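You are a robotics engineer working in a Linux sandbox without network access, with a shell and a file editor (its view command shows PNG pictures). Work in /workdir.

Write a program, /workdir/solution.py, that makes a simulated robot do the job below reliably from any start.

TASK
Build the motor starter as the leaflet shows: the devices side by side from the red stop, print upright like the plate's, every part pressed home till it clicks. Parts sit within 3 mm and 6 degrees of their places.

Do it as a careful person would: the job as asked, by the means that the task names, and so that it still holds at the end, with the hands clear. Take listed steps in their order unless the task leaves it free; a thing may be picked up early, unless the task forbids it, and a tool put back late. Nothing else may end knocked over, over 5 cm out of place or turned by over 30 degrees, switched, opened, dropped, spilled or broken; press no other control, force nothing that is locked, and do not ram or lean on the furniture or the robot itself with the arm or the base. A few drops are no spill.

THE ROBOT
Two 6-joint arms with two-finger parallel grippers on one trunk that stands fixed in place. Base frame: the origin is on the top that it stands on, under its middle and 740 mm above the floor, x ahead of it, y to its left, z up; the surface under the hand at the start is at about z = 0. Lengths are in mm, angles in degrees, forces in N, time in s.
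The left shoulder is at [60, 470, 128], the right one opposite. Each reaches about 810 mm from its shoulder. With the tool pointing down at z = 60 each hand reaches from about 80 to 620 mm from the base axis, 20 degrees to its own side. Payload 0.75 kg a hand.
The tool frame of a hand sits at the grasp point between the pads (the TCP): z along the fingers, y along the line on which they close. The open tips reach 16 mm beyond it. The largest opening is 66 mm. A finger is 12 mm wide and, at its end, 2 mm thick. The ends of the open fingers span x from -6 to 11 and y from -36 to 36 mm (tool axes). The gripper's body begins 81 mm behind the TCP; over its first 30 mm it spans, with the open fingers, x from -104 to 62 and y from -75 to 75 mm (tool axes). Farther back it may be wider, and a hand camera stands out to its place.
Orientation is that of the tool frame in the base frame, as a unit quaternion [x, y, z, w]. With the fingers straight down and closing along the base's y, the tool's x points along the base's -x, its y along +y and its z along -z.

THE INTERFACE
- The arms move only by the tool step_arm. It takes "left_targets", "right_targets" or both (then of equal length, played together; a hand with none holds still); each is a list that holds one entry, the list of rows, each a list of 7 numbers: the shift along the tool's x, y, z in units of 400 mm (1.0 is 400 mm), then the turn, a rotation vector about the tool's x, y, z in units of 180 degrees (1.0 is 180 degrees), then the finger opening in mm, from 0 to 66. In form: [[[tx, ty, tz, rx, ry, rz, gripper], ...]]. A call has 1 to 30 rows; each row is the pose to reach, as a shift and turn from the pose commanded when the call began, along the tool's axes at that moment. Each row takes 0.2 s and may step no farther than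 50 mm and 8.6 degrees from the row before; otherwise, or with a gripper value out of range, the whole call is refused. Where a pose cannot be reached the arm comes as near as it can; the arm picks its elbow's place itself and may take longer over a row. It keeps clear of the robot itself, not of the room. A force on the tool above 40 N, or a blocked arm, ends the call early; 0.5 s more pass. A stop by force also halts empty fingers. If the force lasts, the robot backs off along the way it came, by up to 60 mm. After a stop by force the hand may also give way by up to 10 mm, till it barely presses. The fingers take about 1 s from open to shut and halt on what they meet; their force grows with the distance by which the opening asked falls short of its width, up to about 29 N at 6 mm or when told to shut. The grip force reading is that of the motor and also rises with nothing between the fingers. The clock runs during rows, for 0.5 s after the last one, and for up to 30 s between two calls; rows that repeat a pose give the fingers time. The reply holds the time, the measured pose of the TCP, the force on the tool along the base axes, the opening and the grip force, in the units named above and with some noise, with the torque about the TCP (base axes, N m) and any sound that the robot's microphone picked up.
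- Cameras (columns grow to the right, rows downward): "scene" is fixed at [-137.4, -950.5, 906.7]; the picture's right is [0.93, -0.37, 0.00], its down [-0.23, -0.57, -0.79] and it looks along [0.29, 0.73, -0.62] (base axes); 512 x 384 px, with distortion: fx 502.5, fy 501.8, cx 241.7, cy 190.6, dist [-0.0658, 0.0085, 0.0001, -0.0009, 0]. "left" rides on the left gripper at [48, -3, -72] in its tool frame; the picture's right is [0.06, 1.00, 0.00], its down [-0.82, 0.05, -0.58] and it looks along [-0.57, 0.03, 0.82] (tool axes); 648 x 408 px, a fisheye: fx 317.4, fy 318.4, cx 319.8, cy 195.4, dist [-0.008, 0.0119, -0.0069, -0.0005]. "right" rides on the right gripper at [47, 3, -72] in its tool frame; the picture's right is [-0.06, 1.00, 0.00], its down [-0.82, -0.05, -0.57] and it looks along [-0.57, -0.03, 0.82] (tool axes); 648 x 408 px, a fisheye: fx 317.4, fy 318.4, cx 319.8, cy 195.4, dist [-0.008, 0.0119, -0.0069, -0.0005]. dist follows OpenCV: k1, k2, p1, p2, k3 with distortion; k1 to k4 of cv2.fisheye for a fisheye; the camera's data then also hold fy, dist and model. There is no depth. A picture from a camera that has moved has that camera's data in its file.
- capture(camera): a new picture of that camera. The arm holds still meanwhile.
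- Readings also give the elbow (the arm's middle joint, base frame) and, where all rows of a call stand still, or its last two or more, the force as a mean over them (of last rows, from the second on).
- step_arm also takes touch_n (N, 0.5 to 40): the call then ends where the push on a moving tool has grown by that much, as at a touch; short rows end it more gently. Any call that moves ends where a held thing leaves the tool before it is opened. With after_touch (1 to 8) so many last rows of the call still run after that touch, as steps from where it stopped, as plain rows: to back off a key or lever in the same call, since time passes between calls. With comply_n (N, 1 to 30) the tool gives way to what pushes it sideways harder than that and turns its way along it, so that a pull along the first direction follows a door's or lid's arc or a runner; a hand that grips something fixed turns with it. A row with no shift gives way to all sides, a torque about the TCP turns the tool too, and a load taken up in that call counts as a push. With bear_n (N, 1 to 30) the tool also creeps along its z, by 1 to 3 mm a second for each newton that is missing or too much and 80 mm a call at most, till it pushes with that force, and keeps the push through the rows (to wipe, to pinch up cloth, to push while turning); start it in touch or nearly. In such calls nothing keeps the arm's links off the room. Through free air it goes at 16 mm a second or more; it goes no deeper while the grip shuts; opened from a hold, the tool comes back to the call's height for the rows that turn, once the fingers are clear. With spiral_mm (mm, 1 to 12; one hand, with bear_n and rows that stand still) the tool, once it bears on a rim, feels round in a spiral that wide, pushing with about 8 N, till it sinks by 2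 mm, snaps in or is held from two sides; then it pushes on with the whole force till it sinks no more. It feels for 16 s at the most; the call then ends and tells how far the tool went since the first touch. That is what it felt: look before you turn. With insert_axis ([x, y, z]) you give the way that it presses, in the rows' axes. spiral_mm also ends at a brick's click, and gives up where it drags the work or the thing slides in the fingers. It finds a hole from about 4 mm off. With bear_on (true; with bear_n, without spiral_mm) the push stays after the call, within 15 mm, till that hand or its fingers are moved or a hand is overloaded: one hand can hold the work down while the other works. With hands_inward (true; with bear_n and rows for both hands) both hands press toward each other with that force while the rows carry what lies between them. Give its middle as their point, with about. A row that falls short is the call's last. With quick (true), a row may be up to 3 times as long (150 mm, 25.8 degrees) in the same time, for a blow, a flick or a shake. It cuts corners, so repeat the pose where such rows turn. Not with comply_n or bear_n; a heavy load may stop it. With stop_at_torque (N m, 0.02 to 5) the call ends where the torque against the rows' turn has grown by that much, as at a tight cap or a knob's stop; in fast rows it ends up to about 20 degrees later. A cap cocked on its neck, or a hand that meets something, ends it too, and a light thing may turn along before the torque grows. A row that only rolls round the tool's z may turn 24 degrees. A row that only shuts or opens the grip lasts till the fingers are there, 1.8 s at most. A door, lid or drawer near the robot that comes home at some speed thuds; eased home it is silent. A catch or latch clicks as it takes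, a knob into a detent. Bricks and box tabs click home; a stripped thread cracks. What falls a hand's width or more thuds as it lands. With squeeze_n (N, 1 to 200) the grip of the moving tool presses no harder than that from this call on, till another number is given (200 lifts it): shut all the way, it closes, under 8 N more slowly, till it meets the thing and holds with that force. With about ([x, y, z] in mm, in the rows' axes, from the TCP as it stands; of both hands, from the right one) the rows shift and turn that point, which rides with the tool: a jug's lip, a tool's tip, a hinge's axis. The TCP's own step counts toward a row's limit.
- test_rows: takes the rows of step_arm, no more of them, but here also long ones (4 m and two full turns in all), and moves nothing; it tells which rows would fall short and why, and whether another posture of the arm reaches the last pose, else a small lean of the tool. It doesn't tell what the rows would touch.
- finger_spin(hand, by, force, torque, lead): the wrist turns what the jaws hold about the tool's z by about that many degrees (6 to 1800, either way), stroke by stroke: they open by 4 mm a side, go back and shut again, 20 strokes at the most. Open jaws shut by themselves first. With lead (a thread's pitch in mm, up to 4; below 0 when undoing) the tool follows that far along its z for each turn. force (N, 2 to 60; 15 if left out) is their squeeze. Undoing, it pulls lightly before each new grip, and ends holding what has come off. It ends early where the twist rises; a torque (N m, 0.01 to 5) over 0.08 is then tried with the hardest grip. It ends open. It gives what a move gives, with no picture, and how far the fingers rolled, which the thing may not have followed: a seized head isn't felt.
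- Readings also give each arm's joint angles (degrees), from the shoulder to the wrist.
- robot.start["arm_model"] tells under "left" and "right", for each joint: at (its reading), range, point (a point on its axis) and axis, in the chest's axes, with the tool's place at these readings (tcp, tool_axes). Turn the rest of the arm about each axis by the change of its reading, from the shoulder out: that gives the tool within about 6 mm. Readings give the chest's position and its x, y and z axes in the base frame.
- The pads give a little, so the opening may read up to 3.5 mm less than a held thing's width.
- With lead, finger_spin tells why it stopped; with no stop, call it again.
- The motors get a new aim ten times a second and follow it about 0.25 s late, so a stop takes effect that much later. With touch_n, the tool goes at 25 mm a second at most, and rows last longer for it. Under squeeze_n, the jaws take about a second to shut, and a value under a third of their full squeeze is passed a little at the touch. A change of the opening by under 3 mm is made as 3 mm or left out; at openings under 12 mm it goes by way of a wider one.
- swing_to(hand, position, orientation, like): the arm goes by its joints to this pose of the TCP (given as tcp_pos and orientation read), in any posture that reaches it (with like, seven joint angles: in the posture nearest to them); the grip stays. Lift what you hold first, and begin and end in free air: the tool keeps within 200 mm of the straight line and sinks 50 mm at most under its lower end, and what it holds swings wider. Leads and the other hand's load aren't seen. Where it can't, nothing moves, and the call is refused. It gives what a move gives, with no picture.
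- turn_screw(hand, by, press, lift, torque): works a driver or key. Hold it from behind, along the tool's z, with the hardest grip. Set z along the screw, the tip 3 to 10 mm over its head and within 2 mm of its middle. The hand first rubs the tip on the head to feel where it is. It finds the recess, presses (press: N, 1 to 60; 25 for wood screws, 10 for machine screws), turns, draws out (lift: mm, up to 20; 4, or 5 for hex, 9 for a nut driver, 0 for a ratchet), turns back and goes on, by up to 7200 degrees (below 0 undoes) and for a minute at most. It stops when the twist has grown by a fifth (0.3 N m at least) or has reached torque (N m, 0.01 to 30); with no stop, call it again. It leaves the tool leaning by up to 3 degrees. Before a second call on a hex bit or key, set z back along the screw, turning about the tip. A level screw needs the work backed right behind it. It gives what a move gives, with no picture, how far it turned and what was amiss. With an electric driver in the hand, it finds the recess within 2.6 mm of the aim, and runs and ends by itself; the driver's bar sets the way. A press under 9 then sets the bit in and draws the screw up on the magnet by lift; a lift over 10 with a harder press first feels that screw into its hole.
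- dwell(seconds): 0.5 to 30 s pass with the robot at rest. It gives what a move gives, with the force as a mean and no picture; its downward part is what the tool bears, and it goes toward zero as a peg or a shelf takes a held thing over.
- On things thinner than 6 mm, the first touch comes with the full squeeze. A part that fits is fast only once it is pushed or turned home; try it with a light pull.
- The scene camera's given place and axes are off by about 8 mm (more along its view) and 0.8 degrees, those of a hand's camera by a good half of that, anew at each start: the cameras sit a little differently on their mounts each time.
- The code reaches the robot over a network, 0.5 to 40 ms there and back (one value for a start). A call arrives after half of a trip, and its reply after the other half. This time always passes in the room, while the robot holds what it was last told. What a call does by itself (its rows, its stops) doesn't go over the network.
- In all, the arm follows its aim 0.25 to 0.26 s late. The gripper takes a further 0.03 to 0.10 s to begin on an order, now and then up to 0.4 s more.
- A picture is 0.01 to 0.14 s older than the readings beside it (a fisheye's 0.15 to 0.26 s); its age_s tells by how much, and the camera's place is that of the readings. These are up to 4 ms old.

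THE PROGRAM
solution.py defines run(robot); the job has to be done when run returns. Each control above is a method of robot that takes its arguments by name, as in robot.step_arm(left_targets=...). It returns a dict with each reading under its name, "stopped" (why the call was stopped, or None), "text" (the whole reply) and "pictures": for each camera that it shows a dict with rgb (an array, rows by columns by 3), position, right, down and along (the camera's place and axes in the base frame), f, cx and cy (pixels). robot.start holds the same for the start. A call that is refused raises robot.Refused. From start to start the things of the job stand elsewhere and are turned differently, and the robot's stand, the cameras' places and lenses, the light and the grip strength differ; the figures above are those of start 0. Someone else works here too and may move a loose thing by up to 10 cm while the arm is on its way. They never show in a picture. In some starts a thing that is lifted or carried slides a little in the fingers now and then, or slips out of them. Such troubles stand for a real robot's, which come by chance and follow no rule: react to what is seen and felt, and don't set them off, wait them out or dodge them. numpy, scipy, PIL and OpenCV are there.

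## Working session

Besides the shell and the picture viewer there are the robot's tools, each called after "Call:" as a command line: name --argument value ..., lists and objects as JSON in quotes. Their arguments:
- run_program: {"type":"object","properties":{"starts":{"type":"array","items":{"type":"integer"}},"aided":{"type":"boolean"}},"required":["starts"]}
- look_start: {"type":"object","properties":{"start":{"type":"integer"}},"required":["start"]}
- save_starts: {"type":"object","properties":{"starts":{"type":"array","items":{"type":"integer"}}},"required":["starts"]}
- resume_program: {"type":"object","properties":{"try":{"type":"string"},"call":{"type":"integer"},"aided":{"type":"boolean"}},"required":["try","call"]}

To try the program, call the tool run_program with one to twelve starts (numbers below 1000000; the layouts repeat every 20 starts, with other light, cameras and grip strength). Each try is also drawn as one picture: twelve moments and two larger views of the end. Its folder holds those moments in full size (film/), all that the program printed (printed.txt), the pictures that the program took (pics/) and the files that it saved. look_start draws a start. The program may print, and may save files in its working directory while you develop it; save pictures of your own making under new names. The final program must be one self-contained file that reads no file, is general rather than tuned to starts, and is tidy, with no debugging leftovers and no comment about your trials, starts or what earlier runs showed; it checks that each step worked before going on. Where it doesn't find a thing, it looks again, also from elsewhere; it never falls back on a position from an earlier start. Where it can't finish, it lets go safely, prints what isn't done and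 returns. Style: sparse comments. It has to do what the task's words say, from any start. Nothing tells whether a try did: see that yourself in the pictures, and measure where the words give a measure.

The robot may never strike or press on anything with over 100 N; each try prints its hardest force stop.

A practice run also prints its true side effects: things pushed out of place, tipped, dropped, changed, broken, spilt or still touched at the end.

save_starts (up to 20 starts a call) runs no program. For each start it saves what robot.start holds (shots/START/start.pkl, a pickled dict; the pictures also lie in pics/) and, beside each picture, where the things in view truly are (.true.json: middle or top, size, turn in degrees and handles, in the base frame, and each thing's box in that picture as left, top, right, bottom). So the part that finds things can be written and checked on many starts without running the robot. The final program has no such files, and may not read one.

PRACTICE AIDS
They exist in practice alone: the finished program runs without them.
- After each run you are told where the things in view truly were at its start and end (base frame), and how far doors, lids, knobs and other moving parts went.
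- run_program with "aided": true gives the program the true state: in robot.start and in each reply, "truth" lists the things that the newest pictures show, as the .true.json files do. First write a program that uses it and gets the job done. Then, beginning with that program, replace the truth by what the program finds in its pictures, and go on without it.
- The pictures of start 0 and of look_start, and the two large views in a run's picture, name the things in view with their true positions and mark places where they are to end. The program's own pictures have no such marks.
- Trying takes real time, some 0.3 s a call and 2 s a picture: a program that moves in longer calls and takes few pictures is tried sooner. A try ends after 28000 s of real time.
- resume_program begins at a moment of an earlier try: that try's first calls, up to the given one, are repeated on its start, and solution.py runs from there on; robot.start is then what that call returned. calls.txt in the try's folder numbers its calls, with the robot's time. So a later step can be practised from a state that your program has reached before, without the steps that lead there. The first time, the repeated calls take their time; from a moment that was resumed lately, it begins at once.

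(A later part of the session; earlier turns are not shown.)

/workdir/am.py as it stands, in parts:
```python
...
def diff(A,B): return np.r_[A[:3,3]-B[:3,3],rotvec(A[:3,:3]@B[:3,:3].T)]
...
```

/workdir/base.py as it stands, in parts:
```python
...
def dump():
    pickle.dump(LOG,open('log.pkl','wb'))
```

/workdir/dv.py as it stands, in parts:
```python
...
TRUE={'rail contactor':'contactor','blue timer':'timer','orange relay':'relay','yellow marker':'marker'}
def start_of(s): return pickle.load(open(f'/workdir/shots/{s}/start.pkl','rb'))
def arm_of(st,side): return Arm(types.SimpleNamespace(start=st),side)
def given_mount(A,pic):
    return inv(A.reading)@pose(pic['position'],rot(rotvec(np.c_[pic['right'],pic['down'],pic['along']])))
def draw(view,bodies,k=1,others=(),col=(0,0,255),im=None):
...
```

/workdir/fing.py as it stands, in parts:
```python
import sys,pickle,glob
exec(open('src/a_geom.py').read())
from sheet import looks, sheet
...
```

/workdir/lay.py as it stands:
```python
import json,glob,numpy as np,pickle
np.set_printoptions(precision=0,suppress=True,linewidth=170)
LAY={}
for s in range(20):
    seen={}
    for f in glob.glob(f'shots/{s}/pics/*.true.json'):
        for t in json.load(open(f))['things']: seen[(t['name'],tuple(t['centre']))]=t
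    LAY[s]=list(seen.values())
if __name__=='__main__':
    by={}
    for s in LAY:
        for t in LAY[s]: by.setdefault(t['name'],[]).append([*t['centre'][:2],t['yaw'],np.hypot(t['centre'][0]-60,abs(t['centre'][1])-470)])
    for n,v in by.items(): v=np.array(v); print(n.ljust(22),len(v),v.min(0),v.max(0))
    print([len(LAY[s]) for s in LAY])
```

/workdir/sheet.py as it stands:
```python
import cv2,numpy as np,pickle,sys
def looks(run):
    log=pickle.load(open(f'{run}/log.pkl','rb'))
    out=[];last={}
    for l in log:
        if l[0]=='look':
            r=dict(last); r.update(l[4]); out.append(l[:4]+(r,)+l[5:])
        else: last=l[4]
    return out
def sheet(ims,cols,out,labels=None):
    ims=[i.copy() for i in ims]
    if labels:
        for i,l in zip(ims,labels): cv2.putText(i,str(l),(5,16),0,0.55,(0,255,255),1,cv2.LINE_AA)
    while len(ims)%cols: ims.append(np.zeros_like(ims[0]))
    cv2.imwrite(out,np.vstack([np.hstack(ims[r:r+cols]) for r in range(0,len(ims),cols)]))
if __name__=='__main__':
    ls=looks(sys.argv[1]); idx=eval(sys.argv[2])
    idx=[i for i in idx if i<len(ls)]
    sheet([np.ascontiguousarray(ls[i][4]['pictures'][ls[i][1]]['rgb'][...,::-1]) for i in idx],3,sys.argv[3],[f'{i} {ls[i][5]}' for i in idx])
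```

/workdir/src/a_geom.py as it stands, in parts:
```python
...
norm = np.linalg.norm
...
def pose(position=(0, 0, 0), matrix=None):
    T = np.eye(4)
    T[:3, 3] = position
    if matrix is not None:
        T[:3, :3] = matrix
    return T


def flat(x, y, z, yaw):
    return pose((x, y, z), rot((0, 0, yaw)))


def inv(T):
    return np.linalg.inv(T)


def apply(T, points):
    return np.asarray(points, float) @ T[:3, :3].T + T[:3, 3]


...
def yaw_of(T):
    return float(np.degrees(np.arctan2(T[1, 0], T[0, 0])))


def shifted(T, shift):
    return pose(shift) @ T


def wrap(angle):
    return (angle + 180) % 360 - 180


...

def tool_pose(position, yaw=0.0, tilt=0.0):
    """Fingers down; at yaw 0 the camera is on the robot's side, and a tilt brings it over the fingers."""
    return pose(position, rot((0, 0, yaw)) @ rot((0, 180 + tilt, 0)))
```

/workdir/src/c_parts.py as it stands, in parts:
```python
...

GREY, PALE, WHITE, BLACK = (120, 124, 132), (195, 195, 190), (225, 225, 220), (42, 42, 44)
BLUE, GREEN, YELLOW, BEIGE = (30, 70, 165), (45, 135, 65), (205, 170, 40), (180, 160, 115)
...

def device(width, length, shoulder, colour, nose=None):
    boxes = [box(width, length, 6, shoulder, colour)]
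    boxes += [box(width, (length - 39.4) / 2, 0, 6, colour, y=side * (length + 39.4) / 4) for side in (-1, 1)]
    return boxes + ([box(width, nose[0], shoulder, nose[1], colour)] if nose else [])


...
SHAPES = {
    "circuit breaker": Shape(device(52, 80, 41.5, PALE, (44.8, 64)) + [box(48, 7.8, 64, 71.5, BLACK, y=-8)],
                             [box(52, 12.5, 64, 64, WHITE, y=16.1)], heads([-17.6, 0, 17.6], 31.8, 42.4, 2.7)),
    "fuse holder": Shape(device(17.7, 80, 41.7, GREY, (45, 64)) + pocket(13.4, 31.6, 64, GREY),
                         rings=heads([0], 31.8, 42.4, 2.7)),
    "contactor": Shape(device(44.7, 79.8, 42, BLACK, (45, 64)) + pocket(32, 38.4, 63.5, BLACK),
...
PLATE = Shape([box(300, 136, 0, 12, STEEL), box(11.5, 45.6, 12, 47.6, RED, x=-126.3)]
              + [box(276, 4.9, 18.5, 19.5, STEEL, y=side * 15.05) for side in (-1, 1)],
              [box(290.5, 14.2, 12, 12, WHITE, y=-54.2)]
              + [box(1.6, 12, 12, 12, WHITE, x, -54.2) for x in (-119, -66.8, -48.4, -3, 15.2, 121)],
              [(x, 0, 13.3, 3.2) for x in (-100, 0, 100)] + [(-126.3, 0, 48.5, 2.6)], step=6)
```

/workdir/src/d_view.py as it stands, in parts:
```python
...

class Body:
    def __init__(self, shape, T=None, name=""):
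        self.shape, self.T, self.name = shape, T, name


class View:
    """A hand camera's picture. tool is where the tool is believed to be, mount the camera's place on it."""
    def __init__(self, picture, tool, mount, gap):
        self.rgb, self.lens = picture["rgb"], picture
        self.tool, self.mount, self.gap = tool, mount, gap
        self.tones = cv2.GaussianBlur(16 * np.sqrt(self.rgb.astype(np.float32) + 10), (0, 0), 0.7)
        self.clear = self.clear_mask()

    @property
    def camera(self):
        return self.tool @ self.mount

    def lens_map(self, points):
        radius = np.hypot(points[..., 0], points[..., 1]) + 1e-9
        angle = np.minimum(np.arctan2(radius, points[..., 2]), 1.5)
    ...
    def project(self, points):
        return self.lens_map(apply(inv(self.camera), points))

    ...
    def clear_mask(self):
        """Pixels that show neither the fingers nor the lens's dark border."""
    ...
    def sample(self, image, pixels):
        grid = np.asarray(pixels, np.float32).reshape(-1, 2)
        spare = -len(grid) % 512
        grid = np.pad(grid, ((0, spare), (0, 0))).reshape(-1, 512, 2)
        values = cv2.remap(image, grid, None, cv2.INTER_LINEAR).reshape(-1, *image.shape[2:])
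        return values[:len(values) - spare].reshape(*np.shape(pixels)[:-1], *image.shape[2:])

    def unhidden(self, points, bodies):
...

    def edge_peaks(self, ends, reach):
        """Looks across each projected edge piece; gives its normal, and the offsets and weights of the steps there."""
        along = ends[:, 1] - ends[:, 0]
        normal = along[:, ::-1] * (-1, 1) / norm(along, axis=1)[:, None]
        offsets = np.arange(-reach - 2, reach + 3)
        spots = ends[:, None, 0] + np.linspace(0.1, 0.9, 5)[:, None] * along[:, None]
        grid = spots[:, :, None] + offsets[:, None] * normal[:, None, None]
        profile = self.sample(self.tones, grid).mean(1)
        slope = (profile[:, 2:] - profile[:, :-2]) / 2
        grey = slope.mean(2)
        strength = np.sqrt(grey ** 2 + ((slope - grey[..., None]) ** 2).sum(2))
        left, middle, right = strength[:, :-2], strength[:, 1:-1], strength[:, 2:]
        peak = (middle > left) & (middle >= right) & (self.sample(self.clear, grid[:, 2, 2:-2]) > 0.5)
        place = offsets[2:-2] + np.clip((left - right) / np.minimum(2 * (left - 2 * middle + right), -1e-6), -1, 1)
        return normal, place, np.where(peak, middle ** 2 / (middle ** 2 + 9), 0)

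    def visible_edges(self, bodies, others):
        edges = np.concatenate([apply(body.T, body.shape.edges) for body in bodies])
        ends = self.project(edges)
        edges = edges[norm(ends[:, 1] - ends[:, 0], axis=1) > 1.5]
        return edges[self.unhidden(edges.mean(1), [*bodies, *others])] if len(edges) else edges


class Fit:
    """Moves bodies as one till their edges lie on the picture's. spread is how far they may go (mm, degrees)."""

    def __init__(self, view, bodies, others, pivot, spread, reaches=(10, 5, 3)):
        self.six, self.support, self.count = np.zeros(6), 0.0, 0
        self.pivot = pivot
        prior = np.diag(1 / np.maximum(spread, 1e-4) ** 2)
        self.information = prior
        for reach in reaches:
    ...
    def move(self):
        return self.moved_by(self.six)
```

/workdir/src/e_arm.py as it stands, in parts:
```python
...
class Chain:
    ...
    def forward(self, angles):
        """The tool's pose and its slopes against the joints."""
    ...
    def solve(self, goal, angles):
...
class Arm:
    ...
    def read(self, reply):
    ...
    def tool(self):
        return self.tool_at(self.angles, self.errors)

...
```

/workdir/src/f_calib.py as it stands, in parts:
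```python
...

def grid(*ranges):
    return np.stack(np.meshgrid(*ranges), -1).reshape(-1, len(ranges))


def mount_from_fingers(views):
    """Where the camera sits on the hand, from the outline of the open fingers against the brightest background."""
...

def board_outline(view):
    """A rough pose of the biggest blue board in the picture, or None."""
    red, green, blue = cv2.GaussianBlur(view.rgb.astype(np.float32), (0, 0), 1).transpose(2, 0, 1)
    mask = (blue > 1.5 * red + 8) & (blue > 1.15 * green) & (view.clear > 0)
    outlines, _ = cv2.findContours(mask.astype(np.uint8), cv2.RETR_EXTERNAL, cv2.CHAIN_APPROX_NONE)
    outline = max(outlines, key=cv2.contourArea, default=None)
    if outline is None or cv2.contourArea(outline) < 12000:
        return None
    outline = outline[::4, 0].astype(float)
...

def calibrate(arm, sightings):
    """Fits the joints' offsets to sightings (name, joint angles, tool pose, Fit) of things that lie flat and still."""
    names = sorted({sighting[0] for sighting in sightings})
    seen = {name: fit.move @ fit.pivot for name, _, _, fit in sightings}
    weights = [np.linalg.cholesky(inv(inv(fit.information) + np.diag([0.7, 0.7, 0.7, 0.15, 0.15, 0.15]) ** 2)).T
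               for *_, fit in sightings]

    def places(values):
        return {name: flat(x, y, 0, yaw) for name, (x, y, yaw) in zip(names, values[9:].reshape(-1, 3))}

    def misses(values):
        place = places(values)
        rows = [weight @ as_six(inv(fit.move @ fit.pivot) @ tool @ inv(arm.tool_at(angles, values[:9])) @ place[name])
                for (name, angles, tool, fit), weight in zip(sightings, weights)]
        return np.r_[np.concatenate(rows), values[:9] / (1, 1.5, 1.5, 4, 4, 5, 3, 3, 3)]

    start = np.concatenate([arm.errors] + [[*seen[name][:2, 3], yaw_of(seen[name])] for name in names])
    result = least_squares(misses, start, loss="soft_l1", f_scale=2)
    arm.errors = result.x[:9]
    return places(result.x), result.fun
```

View /workdir/start0/pics/000_scene.png

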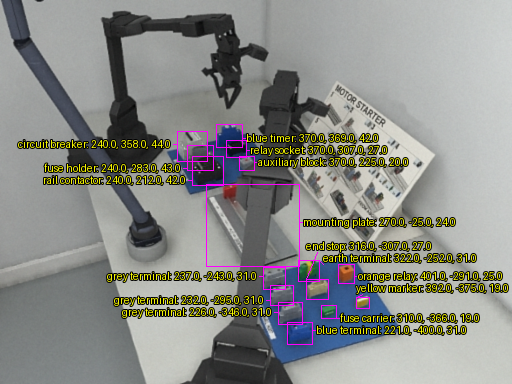

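View /workdir/tmp/a.png

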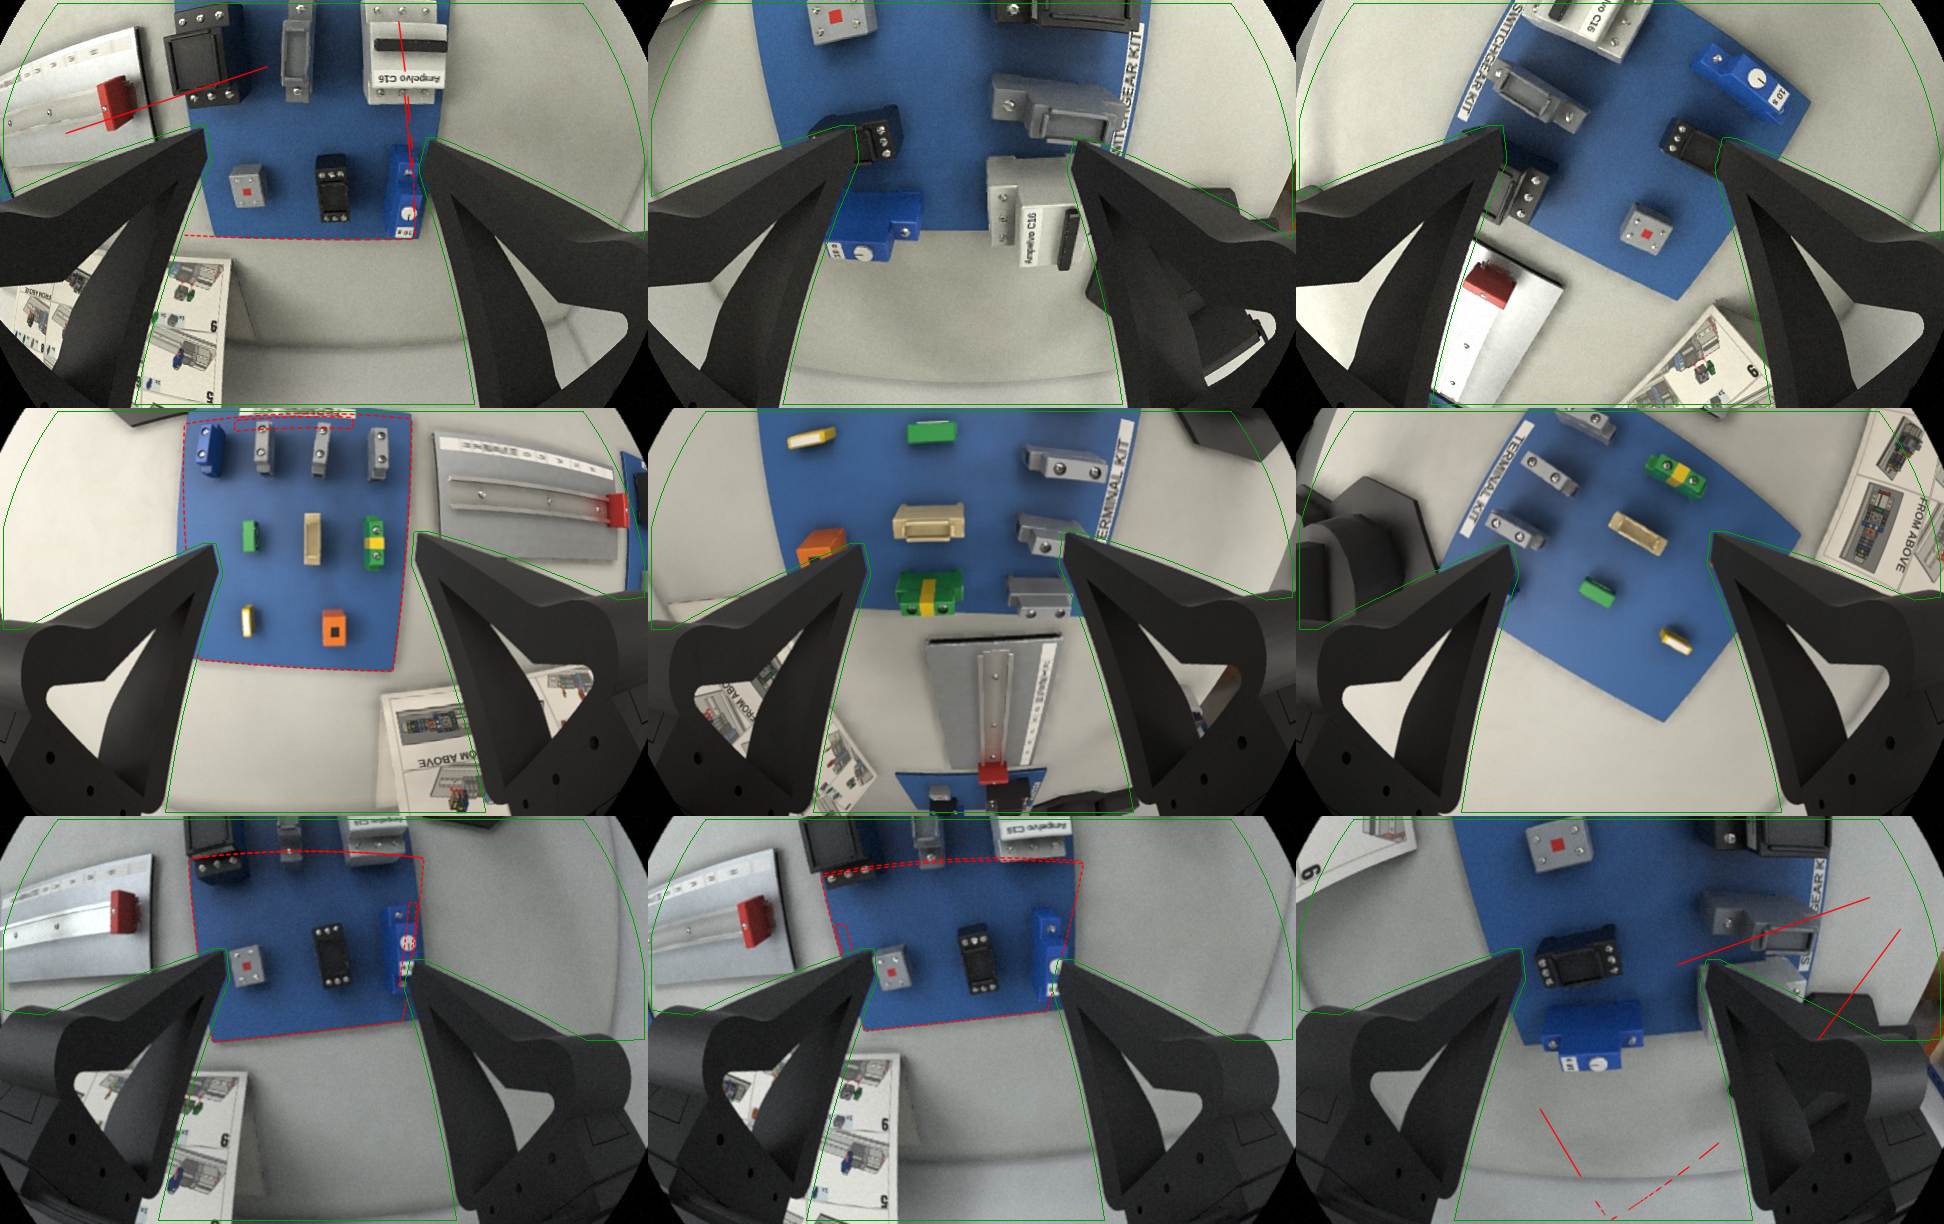

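```bash
cd /workdir && cat > t2.py <<'E'
from dv import *
for s in (0,1,3,5,8,18):
    ls=looks(f'runs/006_start{s}'); st=start_of(s)
    for side in('left','right'):
        A=arm_of(st,side); M0=given_mount(A,st['pictures'][side]); D=[l for l in ls if l[1]==side]
        o=[];b=[]
        for l in D:
            A.read(l[4]); v=View(l[4]['pictures'][side],A.tool,M0,A.gap)
            p=v.rgb[v.clear>0].astype(float); lo,hi=p.min(1),p.max(1)
            m=(lo>0.7*hi)&(hi>90); w=np.median(p[m],0); o.append(w)
            m=(p[:,2]>1.6*p[:,0]+5); b.append(np.median(p[m],0) if m.sum()>3000 else np.zeros(3))
        o=np.array(o);b=np.array(b)
        print(s,side,o[0],o[:,1].astype(int),'| board',b[0],b[:,2].astype(int),(b[0]/o[0]))
E
python3 t2.py
```

```text
0 left [185. 183. 167.] [183 164 176 175 188 203 175 187] | board [ 58.  87. 128.] [128 108 125 118 124 134 103 131] [0.31 0.48 0.77]
0 right [191. 186. 174.] [186 185 180 164 183 179 157 157] | board [ 70.  98. 140.] [140 138 145 121 130 119 102 113] [0.37 0.53 0.8 ]
1 left [140. 143. 140.] [143 152 158 146 156 157 153 158] | board [41. 63. 99.] [ 99 105 111  99 108 100 101 111] [0.29 0.44 0.71]
1 right [144. 139. 131.] [139 143 142 140 163 146 141 144] | board [45. 65. 96.] [ 96 101 100  94 106  94  95 101] [0.31 0.47 0.73]
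3 left [169. 168. 160.] [168 167 158 185 166 168 164 196] | board [ 50.  75. 115.] [115 109 106 124 113 115 102 134] [0.3  0.45 0.72]
3 right [167. 163. 154.] [163 166 150 153 164 157 132 156] | board [ 55.  80. 117.] [117 116 110 107 110 103  88 111] [0.33 0.49 0.76]
5 left [142. 144. 139.] [144 136 127 147 146 151 132 154] | board [ 44.  68. 105.] [105  99  96 106 106 101  83 115] [0.31 0.47 0.76]
5 right [147. 148. 145.] [148 149 143 137 149 135 123 134] | board [ 48.  71. 108.] [108 109 111  98 103  92  82 100] [0.33 0.48 0.74]
8 left [160. 159. 153.] [159 156 166 163 155 180 172 178] | board [ 49.  74. 115.] [115 109 119 113 110 117 110 131] [0.31 0.47 0.75]
8 right [181. 171. 163.] [171 163 149 160 168 153 139 151] | board [ 62.  85. 125.] [125 118 119 120 120 106  96 110] [0.34 0.5  0.77]
18 left [196. 181. 168.] [181 168 163 166 172 170 156 184] | board [ 62.  86. 128.] [128 115 118 111 113 113  94 126] [0.32 0.48 0.76]
18 right [214. 204. 196.] [204 190 180 178 183 176 163 185] | board [ 74. 100. 149.] [149 136 138 129 127 131 110 139] [0.35 0.49 0.76]
```

```bash
cd /workdir && python3 - <<'E'
s=open('src/d_view.py').read()
s=s.replace('''        self.clear = self.clear_mask()

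''','''        self.clear = self.clear_mask()
        shown = self.rgb[self.clear > 0][::7].astype(np.float32)
        table = shown[(shown.min(1) > 0.7 * shown.max(1)) & (shown.max(1) > 90)]
        self.white = np.median(table, 0) if len(table) > 200 else np.full(3, 160, np.float32)
        self.hues = hues(cv2.GaussianBlur(self.rgb / self.white * 170, (0, 0), 1))
        self.grains = {}

''')
s=s.replace('''class Body:''','''def hues(rgb):
    """Colours in units in which about 1 tells two things apart; the table counts as (170, 170, 170)."""
    red, green, blue = np.moveaxis(np.asarray(rgb, np.float32), -1, 0)
    total = red + green + blue + 30
    return np.stack([(red - blue) / total / 0.06, (2 * green - red - blue) / total / 0.09, np.log(total) / 0.4], -1)


class Body:''')
s=s.replace('''    def edge_peaks(self''','''    def grain(self, blur):
        """For each pixel: the doubled angle of the edges round it, as cosine and sine, and whether it is clear."""
        if blur not in self.grains:
            slope = cv2.Scharr(self.tones, -1, 1, 0) / 32 + 1j * cv2.Scharr(self.tones, -1, 0, 1) / 32
            grey = slope.mean(2, keepdims=True)
            doubled = grey[..., 0] ** 2 + ((slope - grey) ** 2).sum(2)
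            doubled *= self.clear / (np.abs(doubled) + 9)
            soft = cv2.GaussianBlur(np.dstack([doubled.real, doubled.imag]), (0, 0), blur)
            self.grains[blur] = np.dstack([soft * np.hypot(1, blur * 0.65), self.clear]).astype(np.float32)
        return self.grains[blur]

    def edge_peaks(self''')
s=s.replace('''class Fit:''','''def thin(count, most):
    return np.unique(np.linspace(0, count - 1, min(count, most)).astype(int))


def likeness(view, body, others, shifts, blur, most=110):
    """How well the body's colours and edges match the picture when it is slid by each of the shifts (x, y)."""
    def slid(points):
        base = view.project(points)
        slopes = np.stack([view.project(points + step) - base for step in np.eye(3)[:2]])
        return (base + np.tensordot(shifts, slopes, 1)).astype(np.float32)

    shape, eye = body.shape, apply(inv(body.T), view.camera[:3, 3])
    sight = eye - shape.spots
    facing = (sight * shape.normals).sum(1) / norm(sight, axis=1)
    chosen = np.flatnonzero(np.arange(len(facing)) * 0.618 % 1 < facing * min(1, 8 * most / len(facing)))
    chosen = chosen[view.unhidden(apply(body.T, shape.spots[chosen]), [body, *others])]
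    edges = view.visible_edges([body], others, 3 * most)
    if len(chosen) < 4 or len(edges) < 8:
        return np.zeros(len(shifts)), np.zeros(len(shifts))
    chosen, edges = chosen[thin(len(chosen), most)], edges[thin(len(edges), most)]
    shade = np.where(shape.normals[chosen, 2:] > 0.5, 1, 0.62)
    pixels = slid(apply(body.T, shape.spots[chosen]))
    distance = ((view.sample(view.hues, pixels) - hues(shape.colours[chosen] * shade)) ** 2).sum(2)
    clear = view.sample(view.clear, pixels)
    colour = (clear / (1 + (distance / 2) ** 2)).sum(1) / (0.7 * clear.sum(1) + 0.3 * len(chosen))
    along = np.diff(view.project(edges), axis=1)[:, 0] @ (1, 1j)
    doubled = -(along / np.abs(along)) ** 2
    grain = view.sample(view.grain(blur), slid(edges.mean(1)))
    edge = (grain[..., 0] * doubled.real + grain[..., 1] * doubled.imag).sum(1)
    return colour, edge / (0.7 * grain[..., 2].sum(1) + 0.3 * len(edges))


def search(view, shape, around, others, reach, yaws, step=2.2):
    """The best match within reach mm of the pose around, at these turns from it; step is in pixels."""
    far = norm(view.camera[:3, 3] - apply(around, shape.bounds.mean(0)))
    pitch = step * far / view.lens["f"]
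    ticks = np.arange(-round(reach / pitch), round(reach / pitch) + 1) * pitch
    shifts, best = grid(ticks, ticks), (-1.0, around)
    for yaw in yaws:
        T = around @ flat(0, 0, 0, yaw)
        colour, edge = likeness(view, Body(shape, T), others, shifts, 0.7 * step)
        score = colour * (edge + 0.15)
        if score.max() > best[0]:
            best = score.max(), shifted(T, (*shifts[score.argmax()], 0))
    return best


class Fit:''')
s=s.replace('''    def visible_edges(self, bodies, others):
        edges = np.concatenate([apply(body.T, body.shape.edges) for body in bodies])
''','''    def visible_edges(self, bodies, others, most=2000):
        edges = np.concatenate([apply(body.T, body.shape.edges) for body in bodies])
        edges = edges[thin(len(edges), most)]
''')
open('src/d_view.py','w').write(s)
s=open('src/f_calib.py').read()
s=s.replace('''def grid(*ranges):
    return np.stack(np.meshgrid(*ranges), -1).reshape(-1, len(ranges))


''','')
a=s.index('def board_outline'); b=s.index('def calibrate')
s=s[:a]+s[b:]
open('src/f_calib.py','w').write(s)
s=open('src/a_geom.py').read()
s=s.replace('''def tool_pose''','''def grid(*ranges):
    return np.stack(np.meshgrid(*ranges), -1).reshape(-1, len(ranges))


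def tool_pose''')
open('src/a_geom.py','w').write(s)
E
cat >> dv.py <<'E'
def truth(s):
    out=[]
    for t in LAY[s]:
        n=TRUE.get(t['name'],t['name'])
        if n in SHAPES: out.append(Body(SHAPES[n],flat(*t['centre'][:2],8,t['yaw']),n))
        elif 'board' in n: out.append(Body(BOARD,flat(*t['centre'][:2],0,t['yaw']),n))
        elif 'plate' in n: out.append(Body(PLATE,flat(*t['centre'][:2],0,t['yaw']),n))
    return out
E
cat > t3.py <<'E'
from dv import *
ims=[]; OUT={}; COL={}
for s in (0,1,3,5,8,18):
    ls=looks(f'runs/006_start{s}'); st=start_of(s); TR=truth(s)
    for side in('left','right'):
        A=arm_of(st,side); M0=given_mount(A,st['pictures'][side]); D=[l for l in ls if l[1]==side]; t0=time.time()
        def view(l,M): A.read(l[4]); return View(l[4]['pictures'][side],A.tool,M,A.gap)
        M=mount_from_fingers([view(l,M0) for l in D[:3]])
        sg=1 if side=='left' else -1
        bd=[b for b in TR if b.shape is BOARD and b.T[1,3]*sg>0][0]; pl=[b for b in TR if b.shape is PLATE][0]
        S=[]; info=[]; places={'b':bd.T,'p':pl.T}
        for i,l in enumerate(D):
            v=view(l,M); k='b' if i<5 else 'p'; sh=BOARD if i<5 else PLATE
            sc,T=search(v,sh,places[k],[],45,np.arange(-9,10,3),5)
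            f=Fit(v,[Body(sh,T)],[],T,(10,10,10,3,3,3),(12,6,3)); T2=f.move@T
            info.append((sc,f.support)); S.append((k,A.angles,v.tool,f))
            if f.support<.5: ims.append(draw(v,[Body(sh,T2)]))
            p,r=calibrate(A,S); places.update(p)
        print(s,side,np.array(info).T[1],A.errors,'res',np.abs(r[:-9].reshape(-1,6)).max(1).round(1),round(time.time()-t0,1))
        OUT[s,side]=M,A.errors,places
pickle.dump(OUT,open('tmp/cal.pkl','wb'))
if ims: sheet(ims[:9],3,'tmp/a.png')
E
python3 t3.py
```

```text
Traceback (most recent call last):
  File "/workdir/t3.py", line 10, in <module>
    bd=[b for b in TR if b.shape is BOARD and b.T[1,3]*sg>0][0]; pl=[b for b in TR if b.shape is PLATE][0]
       ~~~~~~~~~~~~~~~~~~~~~~~~~~~~~~~~~~~~~~~~~~~~~~~~~~~~~^^^
IndexError: list index out of range
```

```bash
cd /workdir && python3 -c "
from dv import *
for s in (0,1,3,5,8,18):
    print(s,[(t['name'][:4],t['centre'],t['yaw'],t['size']) for t in LAY[s] if 'board' in t['name']])
"; grep -n -i "kit board" runs/006_start0/*.txt | head -5; ls runs/006_start0
```

```text
0 []
1 []
3 []
5 []
8 []
18 []
calls.txt
film
film.png
log.pkl
pics
printed.txt
solution.py
```

```bash
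cd /workdir && python3 - <<'E'
s=open('t3.py').read()
s=s.replace("bd=[b for b in TR if b.shape is BOARD and b.T[1,3]*sg>0][0];","bd=Body(BOARD,flat(295,sg*305,0,-90));")
s=s.replace("search(v,sh,places[k],[],45,np.arange(-9,10,3),5)","search(v,sh,places[k],[],70 if i==0 else 40,np.arange(-12,13,3),5)")
open('t3.py','w').write(s)
E
python3 t3.py
```

```text
0 left [0.88 0.83 0.96 0.69 0.92 0.53 0.7  0.52] [ 0.    0.34 -0.8   0.26 -0.86 -5.2   0.   -0.   -0.06] res [ 0.9  1.3  0.8 12.5  1.9  6.2  1.1  1. ] 1.5
0 right [0.96 0.97 0.95 0.85 0.96 0.62 0.67 0.62] [-0.    0.42 -0.37  1.02 -0.24 -1.87  0.   -0.    3.15] res [2.9 2.5 1.9 3.2 4.4 2.4 1.2 2.4] 1.3
1 left [0.9  0.83 0.91 0.61 0.9  0.56 0.7  0.57] [ 0.   -0.17 -1.   -1.6   1.33 -3.34  0.   -0.   -1.82] res [ 1.9  1.9  4.8 10.8  1.9  1.   3.5  2.2] 1.4
1 right [0.94 0.96 0.95 0.86 0.96 0.62 0.72 0.65] [ 0.    0.12 -0.44  2.72 -1.8  -0.88 -0.    0.    0.49] res [0.8 0.9 0.8 0.9 0.8 4.  1.  0.9] 1.3
3 left [0.86 0.82 0.96 0.77 0.94 0.58 0.74 0.64] [-0.    0.09 -0.52 -2.63  0.49 -0.47 -0.    0.   -0.46] res [1.5 1.2 1.3 3.  2.2 5.3 2.8 3. ] 1.5
3 right [0.94 0.96 0.92 0.85 0.94 0.58 0.64 0.57] [-0.   -0.03 -0.55  0.54 -1.46  2.67  0.    0.    1.01] res [2.1 2.  2.1 3.1 3.6 1.7 1.4 3.8] 1.5
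5 left [0.87 0.8  0.89 0.61 0.91 0.55 0.66 0.51] [-0.   -0.33 -0.21 -0.59  1.   -1.57  0.    0.    0.5 ] res [0.5 1.7 1.2 3.  1.5 2.1 2.1 1. ] 1.3
5 right [0.95 0.96 0.95 0.85 0.96 0.62 0.7  0.64] [ 0.   -0.18  0.13  1.95 -0.56  2.86 -0.    0.    1.2 ] res [0.8 0.9 0.7 2.7 1.1 3.3 2.  2.3] 1.4
8 left [0.9  0.88 0.95 0.75 0.94 0.61 0.74 0.59] [ 0.    0.12  0.15 -2.82 -0.08 -0.88 -0.    0.    2.02] res [ 0.7  1.4  0.8 11.7  0.9  0.8  1.7  2.3] 1.5
8 right [0.93 0.96 0.91 0.91 0.91 0.6  0.66 0.62] [ 0.   -0.3   0.41  2.25  1.76 -1.62 -0.    0.    3.2 ] res [0.4 1.3 1.  0.9 0.4 2.1 1.3 3.1] 1.3
18 left [0.92 0.84 0.94 0.57 0.95 0.56 0.72 0.57] [-0.    0.21 -0.52  0.45  1.22 -2.28  0.    0.    0.72] res [1.3 1.7 1.4 6.2 1.4 4.  2.4 1.1] 1.3
18 right [0.96 0.97 0.94 0.86 0.92 0.56 0.69 0.62] [-0.    0.12 -0.53  1.08  0.44 -3.05 -0.   -0.    2.02] res [0.3 0.3 0.6 0.8 0.9 2.9 1.  1.4] 1.2
```

```bash
cd /workdir && cat > t4.py <<'E'
from dv import *
CAL=pickle.load(open('tmp/cal.pkl','rb')); COL={}; ERR={}
for s in (0,1,3,5,8,18):
    ls=looks(f'runs/006_start{s}'); st=start_of(s); TR=truth(s)
    for side in('left','right'):
        A=arm_of(st,side); M,A.errors,pl=CAL[s,side]; D=[l for l in ls if l[1]==side]
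        sg=1 if side=='left' else -1
        # gauge: truth -> arm's world through the plate
        G=pl['p']@inv([b for b in TR if b.shape is PLATE][0].T)
        B=[Body(b.shape,G@b.T,b.name) for b in TR if b.shape is not PLATE and b.T[1,3]*sg>0]
        for l in D[:5]:
            A.read(l[4]); v=View(l[4]['pictures'][side],A.tool,M,A.gap)
            for b in B:
                o=[x for x in B if x is not b]
                if v.unhidden(apply(b.T,b.shape.spots),[]).mean()<.95: continue
                sc,T=search(v,b.shape,b.T,o,8,[0]); f=Fit(v,[Body(b.shape,T)],o,T,(3,3,.5,.3,.3,3),(4,3)); T=f.move@T
                ERR.setdefault(b.name,[]).append([*(T[:2,3]-b.T[:2,3]),wrap(yaw_of(T)-yaw_of(b.T)),sc,f.support])
                P=apply(T,b.shape.spots); eye=v.camera[:3,3]; n=b.shape.normals@T[:3,:3].T
                ok=v.unhidden(P,[Body(b.shape,T),*o])&(((eye-P)*n).sum(1)/norm(eye-P,axis=1)>.25)
                c=v.sample(v.rgb.astype(np.float32),v.project(P[ok]))/v.white*170
                for k,top,cc in zip(map(tuple,b.shape.colours[ok]),n[ok,2]>.5,c): COL.setdefault((b.name,k,top),[]).append(cc)
for n,e in ERR.items(): e=np.array(e); print(n.ljust(16),len(e),np.median(e,0),e.std(0),e[:,3:].min(0))
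for k,c in sorted(COL.items()):
    c=np.array(c); h=hues(c)
    if len(c)>30: print(k[0].ljust(16),np.array(k[1]).astype(int),'top ' if k[2] else 'side',np.median(c,0).round().astype(int),(np.subtract(*np.percentile(h,[84,16],axis=0))/2).round(1))
E
python3 t4.py
```

```text
circuit breaker  7 [-1.91  1.79 -0.36  0.78  0.59] [3.46 2.08 0.26 0.05 0.02] [0.74 0.57]
fuse holder      23 [-2.11  0.18  0.08  0.63  0.56] [3.31 1.76 0.47 0.08 0.06] [0.49 0.43]
contactor        6 [-2.82  0.9  -0.15  0.39  0.52] [3.66 1.89 0.36 0.07 0.02] [0.28 0.49]
timer            21 [1.97 0.58 0.26 0.49 0.51] [3.04 1.64 0.41 0.06 0.04] [0.39 0.41]
relay socket     24 [-1.13 -0.15 -0.17  0.71  0.47] [3.   1.52 0.37 0.09 0.04] [0.47 0.4 ]
auxiliary block  17 [ 1.98 -0.14 -0.18  0.63  0.53] [3.57 1.9  0.44 0.04 0.04] [0.6  0.46]
grey terminal    69 [ 1.   -1.38 -0.03  0.67  0.64] [4.18 1.32 0.33 0.12 0.09] [0.42 0.44]
blue terminal    12 [-1.39 -2.62 -0.02  0.34  0.53] [4.84 0.94 0.32 0.06 0.05] [0.26 0.44]
earth terminal   30 [ 0.12 -0.75 -0.04  0.28  0.59] [4.47 1.25 0.41 0.09 0.07] [0.19 0.45]
end stop         30 [ 0.36 -1.41 -0.03  0.87  0.63] [4.48 1.05 0.52 0.12 0.09] [0.65 0.29]
fuse carrier     28 [ 0.09 -1.81 -0.21  0.11  0.69] [4.58 1.32 0.55 0.24 0.07] [0.02 0.53]
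relay            15 [-2.74 -1.03 -0.05  0.38  0.65] [4.54 1.37 0.47 0.06 0.06] [0.3  0.57]
marker           29 [ 1.74 -2.04 -0.3   0.45  0.51] [4.46 1.25 0.71 0.09 0.04] [0.38 0.41]
auxiliary block  [120 124 132] side [ 76  83 101] [0.6 0.1 0.8]
auxiliary block  [120 124 132] top  [151 151 161] [0.1 0.1 0.1]
blue terminal    [ 30  70 165] side [13 35 75] [0.5 0.1 0.3]
blue terminal    [ 30  70 165] top  [ 88 114 186] [0.5 0.1 0.3]
circuit breaker  [42 42 44] side [57 57 57] [0.1 0.1 0.4]
circuit breaker  [42 42 44] top  [59 60 62] [0.1 0.1 0.3]
circuit breaker  [195 195 190] top  [175 175 178] [0.1 0.  0.7]
circuit breaker  [225 225 220] top  [232 234 239] [0.1 0.  0.6]
contactor        [42 42 44] side [14 23 37] [1.4 0.2 0.4]
contactor        [42 42 44] top  [71 70 74] [0.1 0.1 0.5]
earth terminal   [ 45 135  65] side [23 78 47] [0.6 0.9 0.3]
earth terminal   [ 45 135  65] top  [ 48 121  67] [0.1 0.4 0.5]
earth terminal   [205 170  40] side [121 107  33] [1.5 0.3 0.4]
earth terminal   [205 170  40] top  [189 173  55] [0.9 0.1 0.2]
end stop         [180 160 115] side [127 119 105] [0.4 0.1 0.2]
end stop         [180 160 115] top  [148 135 106] [0.2 0.1 0.4]
fuse carrier     [ 45 135  65] side [29 78 63] [0.9 1.8 0.6]
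fuse carrier     [ 45 135  65] top  [ 71 149  92] [0.2 0.9 0.2]
fuse holder      [120 124 132] side [66 72 85] [0.5 0.1 0.5]
fuse holder      [120 124 132] top  [ 99 101 109] [0.1 0.1 0.5]
grey terminal    [120 124 132] side [78 82 94] [0.6 0.1 0.5]
grey terminal    [120 124 132] top  [150 153 162] [0.1 0.  0.4]
marker           [205 170  40] side [119 105  50] [1.4 0.6 0.7]
marker           [205 170  40] top  [207 186 121] [0.9 0.3 0.2]
marker           [225 225 220] top  [220 214 200] [0.2 0.1 0.1]
relay            [42 42 44] top  [67 48 45] [2.3 0.4 0.5]
relay            [210 100  35] side [139  72  43] [1.5 0.2 0.3]
relay            [210 100  35] top  [203 109  52] [0.6 0.1 0.2]
relay socket     [42 42 44] side [20 30 44] [1.9 0.3 0.4]
relay socket     [42 42 44] top  [38 38 40] [0.2 0.1 0.2]
timer            [ 30  70 165] side [ 24  60 128] [0.3 0.1 0.3]
timer            [ 30  70 165] top  [ 46  81 159] [0.4 0.1 0.3]
timer            [225 225 220] top  [200 205 223] [0.4 0.1 0.3]
```

```bash
cd /workdir && python3 - <<'E'
s=open('src/c_parts.py').read()
a=s.index('GREY, PALE'); b=s.index('def device')
s=s[:a]+'''GREY, PALE, WHITE, BLACK = (132, 135, 144), (180, 180, 182), (222, 222, 224), (48, 48, 52)
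BLUE, GREEN, YELLOW, BEIGE = (50, 84, 165), (54, 132, 74), (198, 172, 62), (168, 154, 122)
ORANGE, RED, STEEL, BOARD_BLUE = (205, 109, 52), (180, 52, 46), (175, 176, 178), (54, 81, 128)


'''+s[b:]
open('src/c_parts.py','w').write(s)
s=open('src/d_view.py').read()
s=s.replace('''    shade = np.where(shape.normals[chosen, 2:] > 0.5, 1, 0.62)
''','''    expected = hues(shape.colours[chosen] * np.where(shape.normals[chosen, 2:] > 0.5, 1, (0.56, 0.6, 0.66)))
    leeway = 1 + 0.15 * norm(expected[:, :2], axis=1, keepdims=True) * (1, 1, 0)
''')
s=s.replace('''    distance = ((view.sample(view.hues, pixels) - hues(shape.colours[chosen] * shade)) ** 2).sum(2)
''','''    distance = (((view.sample(view.hues, pixels) - expected) / leeway.astype(np.float32)) ** 2).sum(2)
''')
s+='''

def settle(view, shape, around, others, reach, yaws):
    """Searches near a pose and fits what it finds there. Gives the score and the pose."""
    _, T = search(view, shape, around, others, reach, yaws)
    T = Fit(view, [Body(shape, T)], others, T, (4, 4, 1.5, 0.7, 0.7, 5), (5, 3)).move @ T
    colour, edge = likeness(view, Body(shape, T), others, np.zeros((1, 2)), 1.2, 250)
    return float(colour[0] * edge[0]), T


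def overlap(body, other):
    """Whether two upright bodies would stand in each other."""
    middles = [apply(inv(a.T), apply(b.T, b.shape.spots * (0.7, 0.85, 1))) for a, b in ((body, other), (other, body))]
    return any((np.abs(points[:, :2]) < a.shape.bounds[1, :2]).all(1).any() for a, points in zip((body, other), middles))


def scan(view, shape, places, others, yaws):
    """The best match anywhere within 25 mm of the places (poses), leaving out what is known to be something else."""
    found = []
    for T in places:
        colour, _ = likeness(view, Body(shape, T), others, grid(*[np.arange(-24, 25, 6.0)] * 2), 2.1, 30)
        if colour.max() > 0.4:
            found.append(search(view, shape, T, others, 26, yaws, 3))
    found = [entry for entry in found if not any(overlap(Body(shape, entry[1]), other) for other in others)]
    found.sort(key=lambda entry: -entry[0])
    return max((settle(view, shape, T, others, 4, (-4, 0, 4)) for _, T in found[:3]),
               key=lambda entry: entry[0], default=(0.0, None))
'''
open('src/d_view.py','w').write(s)
E
cat > t5.py <<'E'
from dv import *
CAL=pickle.load(open('tmp/cal.pkl','rb')); R={}; 
ORD={'left':['circuit breaker','contactor','fuse holder','timer','relay socket','auxiliary block'],'right':['earth terminal','end stop','grey terminal','grey terminal','grey terminal','blue terminal','relay','fuse carrier','marker']}
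for s in (0,1,3,5,8,18):
    ls=looks(f'runs/006_start{s}'); st=start_of(s); TR=truth(s)
    for side in('left','right'):
        A=arm_of(st,side); M,A.errors,pl=CAL[s,side]; D=[l for l in ls if l[1]==side]
        G=pl['p']@inv([b for b in TR if b.shape is PLATE][0].T)
        for i in (0,2):
            l=D[i];A.read(l[4]); v=View(l[4]['pictures'][side],A.tool,M,A.gap); t0=time.time()
            places=[pl['b']@flat(x,y,8,0) for x,y in grid(np.arange(-100,101,50),np.arange(-125,126,50))]
            known=[]
            for n in ORD[side]:
                sc,T=scan(v,SHAPES[n],places,known,(-12,-4,4,12))
                if T is None: R.setdefault(n,[]).append((0,0,0)); continue
                b=min([b for b in TR if b.name==n],key=lambda b:norm((G@b.T)[:2,3]-T[:2,3])); d=norm((G@b.T)[:2,3]-T[:2,3])
                vis=v.unhidden(apply(G@b.T,b.shape.spots),[]).mean()
                R.setdefault(n,[]).append((sc,d<12,vis))
                if d<12: known.append(Body(SHAPES[n],T,n))
        print(s,side,round(time.time()-t0,1),end='; ')
print()
for n,r in R.items():
    r=np.array(r); ok=r[:,1]>0
    print(n.ljust(16),'ok',np.sort(r[ok,0])[:8],np.median(r[ok,0]).round(2),'bad(score,vis)',r[~ok][:,[0,2]].round(2).tolist())
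E
python3 t5.py
```

```text
0 left 1.5; 0 right 1.3; 1 left 1.5; 1 right 1.4; 3 left 1.2; 3 right 1.4; 5 left 1.5; 5 right 1.4; 8 left 1.3; 8 right 1.3; 18 left 1.6; 18 right 1.4; 
circuit breaker  ok [0.59 0.62 0.66 0.68 0.68 0.68 0.69 0.71] 0.68 bad(score,vis) []
contactor        ok [0.26 0.3  0.33 0.33 0.36 0.37 0.38 0.4 ] 0.37 bad(score,vis) [[0.0, 0.0], [0.09, 0.32]]
fuse holder      ok [0.37 0.55 0.55 0.56 0.57 0.57 0.59 0.61] 0.58 bad(score,vis) []
timer            ok [0.69 0.7  0.71 0.71 0.72 0.72 0.73 0.73] 0.72 bad(score,vis) []
relay socket     ok [0.58 0.6  0.62 0.62 0.62 0.63 0.63 0.65] 0.63 bad(score,vis) []
auxiliary block  ok [0.56 0.59 0.61 0.61 0.61 0.61 0.62 0.63] 0.62 bad(score,vis) []
earth terminal   ok [0.56 0.59 0.6  0.6  0.62 0.63 0.63 0.63] 0.63 bad(score,vis) []
end stop         ok [0.66 0.84 0.86 0.86 0.91 0.92 0.92 0.93] 0.92 bad(score,vis) []
grey terminal    ok [0.49 0.51 0.52 0.53 0.54 0.55 0.56 0.57] 0.67 bad(score,vis) []
blue terminal    ok [0.46 0.47 0.47 0.47 0.47 0.49 0.55 0.56] 0.47 bad(score,vis) [[0.18, 0.0], [0.2, 0.19], [0.17, 0.0]]
relay            ok [0.79 0.8  0.84 0.85 0.85 0.85 0.85 0.85] 0.85 bad(score,vis) []
fuse carrier     ok [0.42 0.48 0.51 0.54 0.59 0.61 0.67 0.67] 0.64 bad(score,vis) []
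marker           ok [0.55 0.56 0.59 0.6  0.61 0.62 0.64 0.64] 0.62 bad(score,vis) [[0.13, 1.0]]
```

```bash
cd /workdir && cat > t6.py <<'E'
from dv import *
st=start_of(0)
for side,ys in(('left',(69,33,1,-31,-55,-75)),('right',(50,33,-55,-76))):
    A=arm_of(st,side); print(A.chain.range.tolist())
    for y in ys:
        o=[]
        for tilt in (-15,-8,0,8,15):
            q=A.chain.solve(tool_pose((270,200 if side=='left' else -200,100),90,0),A.angles); best=0;qq=None
            for z in range(40,300,5):
                q2=A.chain.solve(tool_pose((270,y,z),90,tilt),q)
                if q2 is None: break
                q=q2;best=z
                if z==75: qq=q
            o.append(best)
            if tilt==0: q0=qq
        print(side,y,o,q0)
    T,J=A.chain.forward(q0); print(J)
print(A.chain.points,A.chain.tool[:3,3])
E
python3 t6.py
```

```text
[[-175.0, 175.0], [-104.0, 70.0], [2.0, 178.0], [-175.0, 175.0], [-105.0, 126.0], [-175.0, 175.0]]
left 69 [260, 290, 295, 295, 295] [ 62.36  22.99  87.76   0.02  69.22 152.3 ]
left 33 [215, 255, 290, 295, 295] [ 64.33  29.    77.82   0.02  73.14 154.28]
left 1 [160, 205, 245, 285, 295] [ 65.88  35.    67.51   0.02  77.46 155.82]
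left -31 [65, 135, 195, 245, 280] [ 67.26  42.08  54.83   0.02  83.06 157.21]
left -55 [0, 60, 145, 205, 245] [ 68.2   48.95  42.1    0.02  88.92 158.15]
left -75 [0, 0, 85, 165, 215] [ 68.93  58.3   24.1    0.02  97.56 158.88]
[[ -9.51  -0.33  -1.    -3.22  -1.25  -0.  ]
 [ -3.67   0.86   2.61  -1.24   3.25   0.  ]
 [ -0.   -10.19  -5.19  -0.    -0.    -0.  ]
 [  0.     0.93   0.93  -0.36   0.93  -0.  ]
 [  0.     0.36   0.36   0.92   0.36   0.  ]
 [ -1.     0.    -0.    -0.13  -0.     1.  ]]
[[-175.0, 175.0], [-104.0, 70.0], [2.0, 178.0], [-175.0, 175.0], [-105.0, 126.0], [-175.0, 175.0]]
right 50 [255, 210, 155, 80, 0] [ 68.01  47.4   45.    -0.02  87.65 -22.03]
right 33 [280, 240, 190, 130, 55] [ 67.34  42.65  53.79  -0.02  83.61 -22.7 ]
right -55 [295, 295, 295, 275, 245] [ 63.17  25.3   83.99  -0.03  70.75 -26.87]
right -76 [295, 295, 295, 295, 265] [ 61.95  21.92  89.47  -0.03  68.65 -28.09]
[[-6.88 -0.43 -2.54 -2.87 -1.64  0.  ]
 [ 3.67 -0.82 -4.76  1.53 -3.08 -0.  ]
 [ 0.   -7.79 -4.87 -0.    0.    0.  ]
 [ 0.   -0.88 -0.88  0.44 -0.88 -0.  ]
 [ 0.    0.47  0.47  0.82  0.47 -0.  ]
 [ 1.    0.   -0.   -0.36 -0.   -1.  ]]
[[  60.  -470.    80. ]
 [  60.  -470.   128. ]
 [ 195.1 -267.8  313.6]
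 [ 299.9 -111.1  380.3]
 [ 352.3  -32.7  413.6]
 [ 350.7  -34.6  308.9]] [349.3 -36.4 214. ]
```

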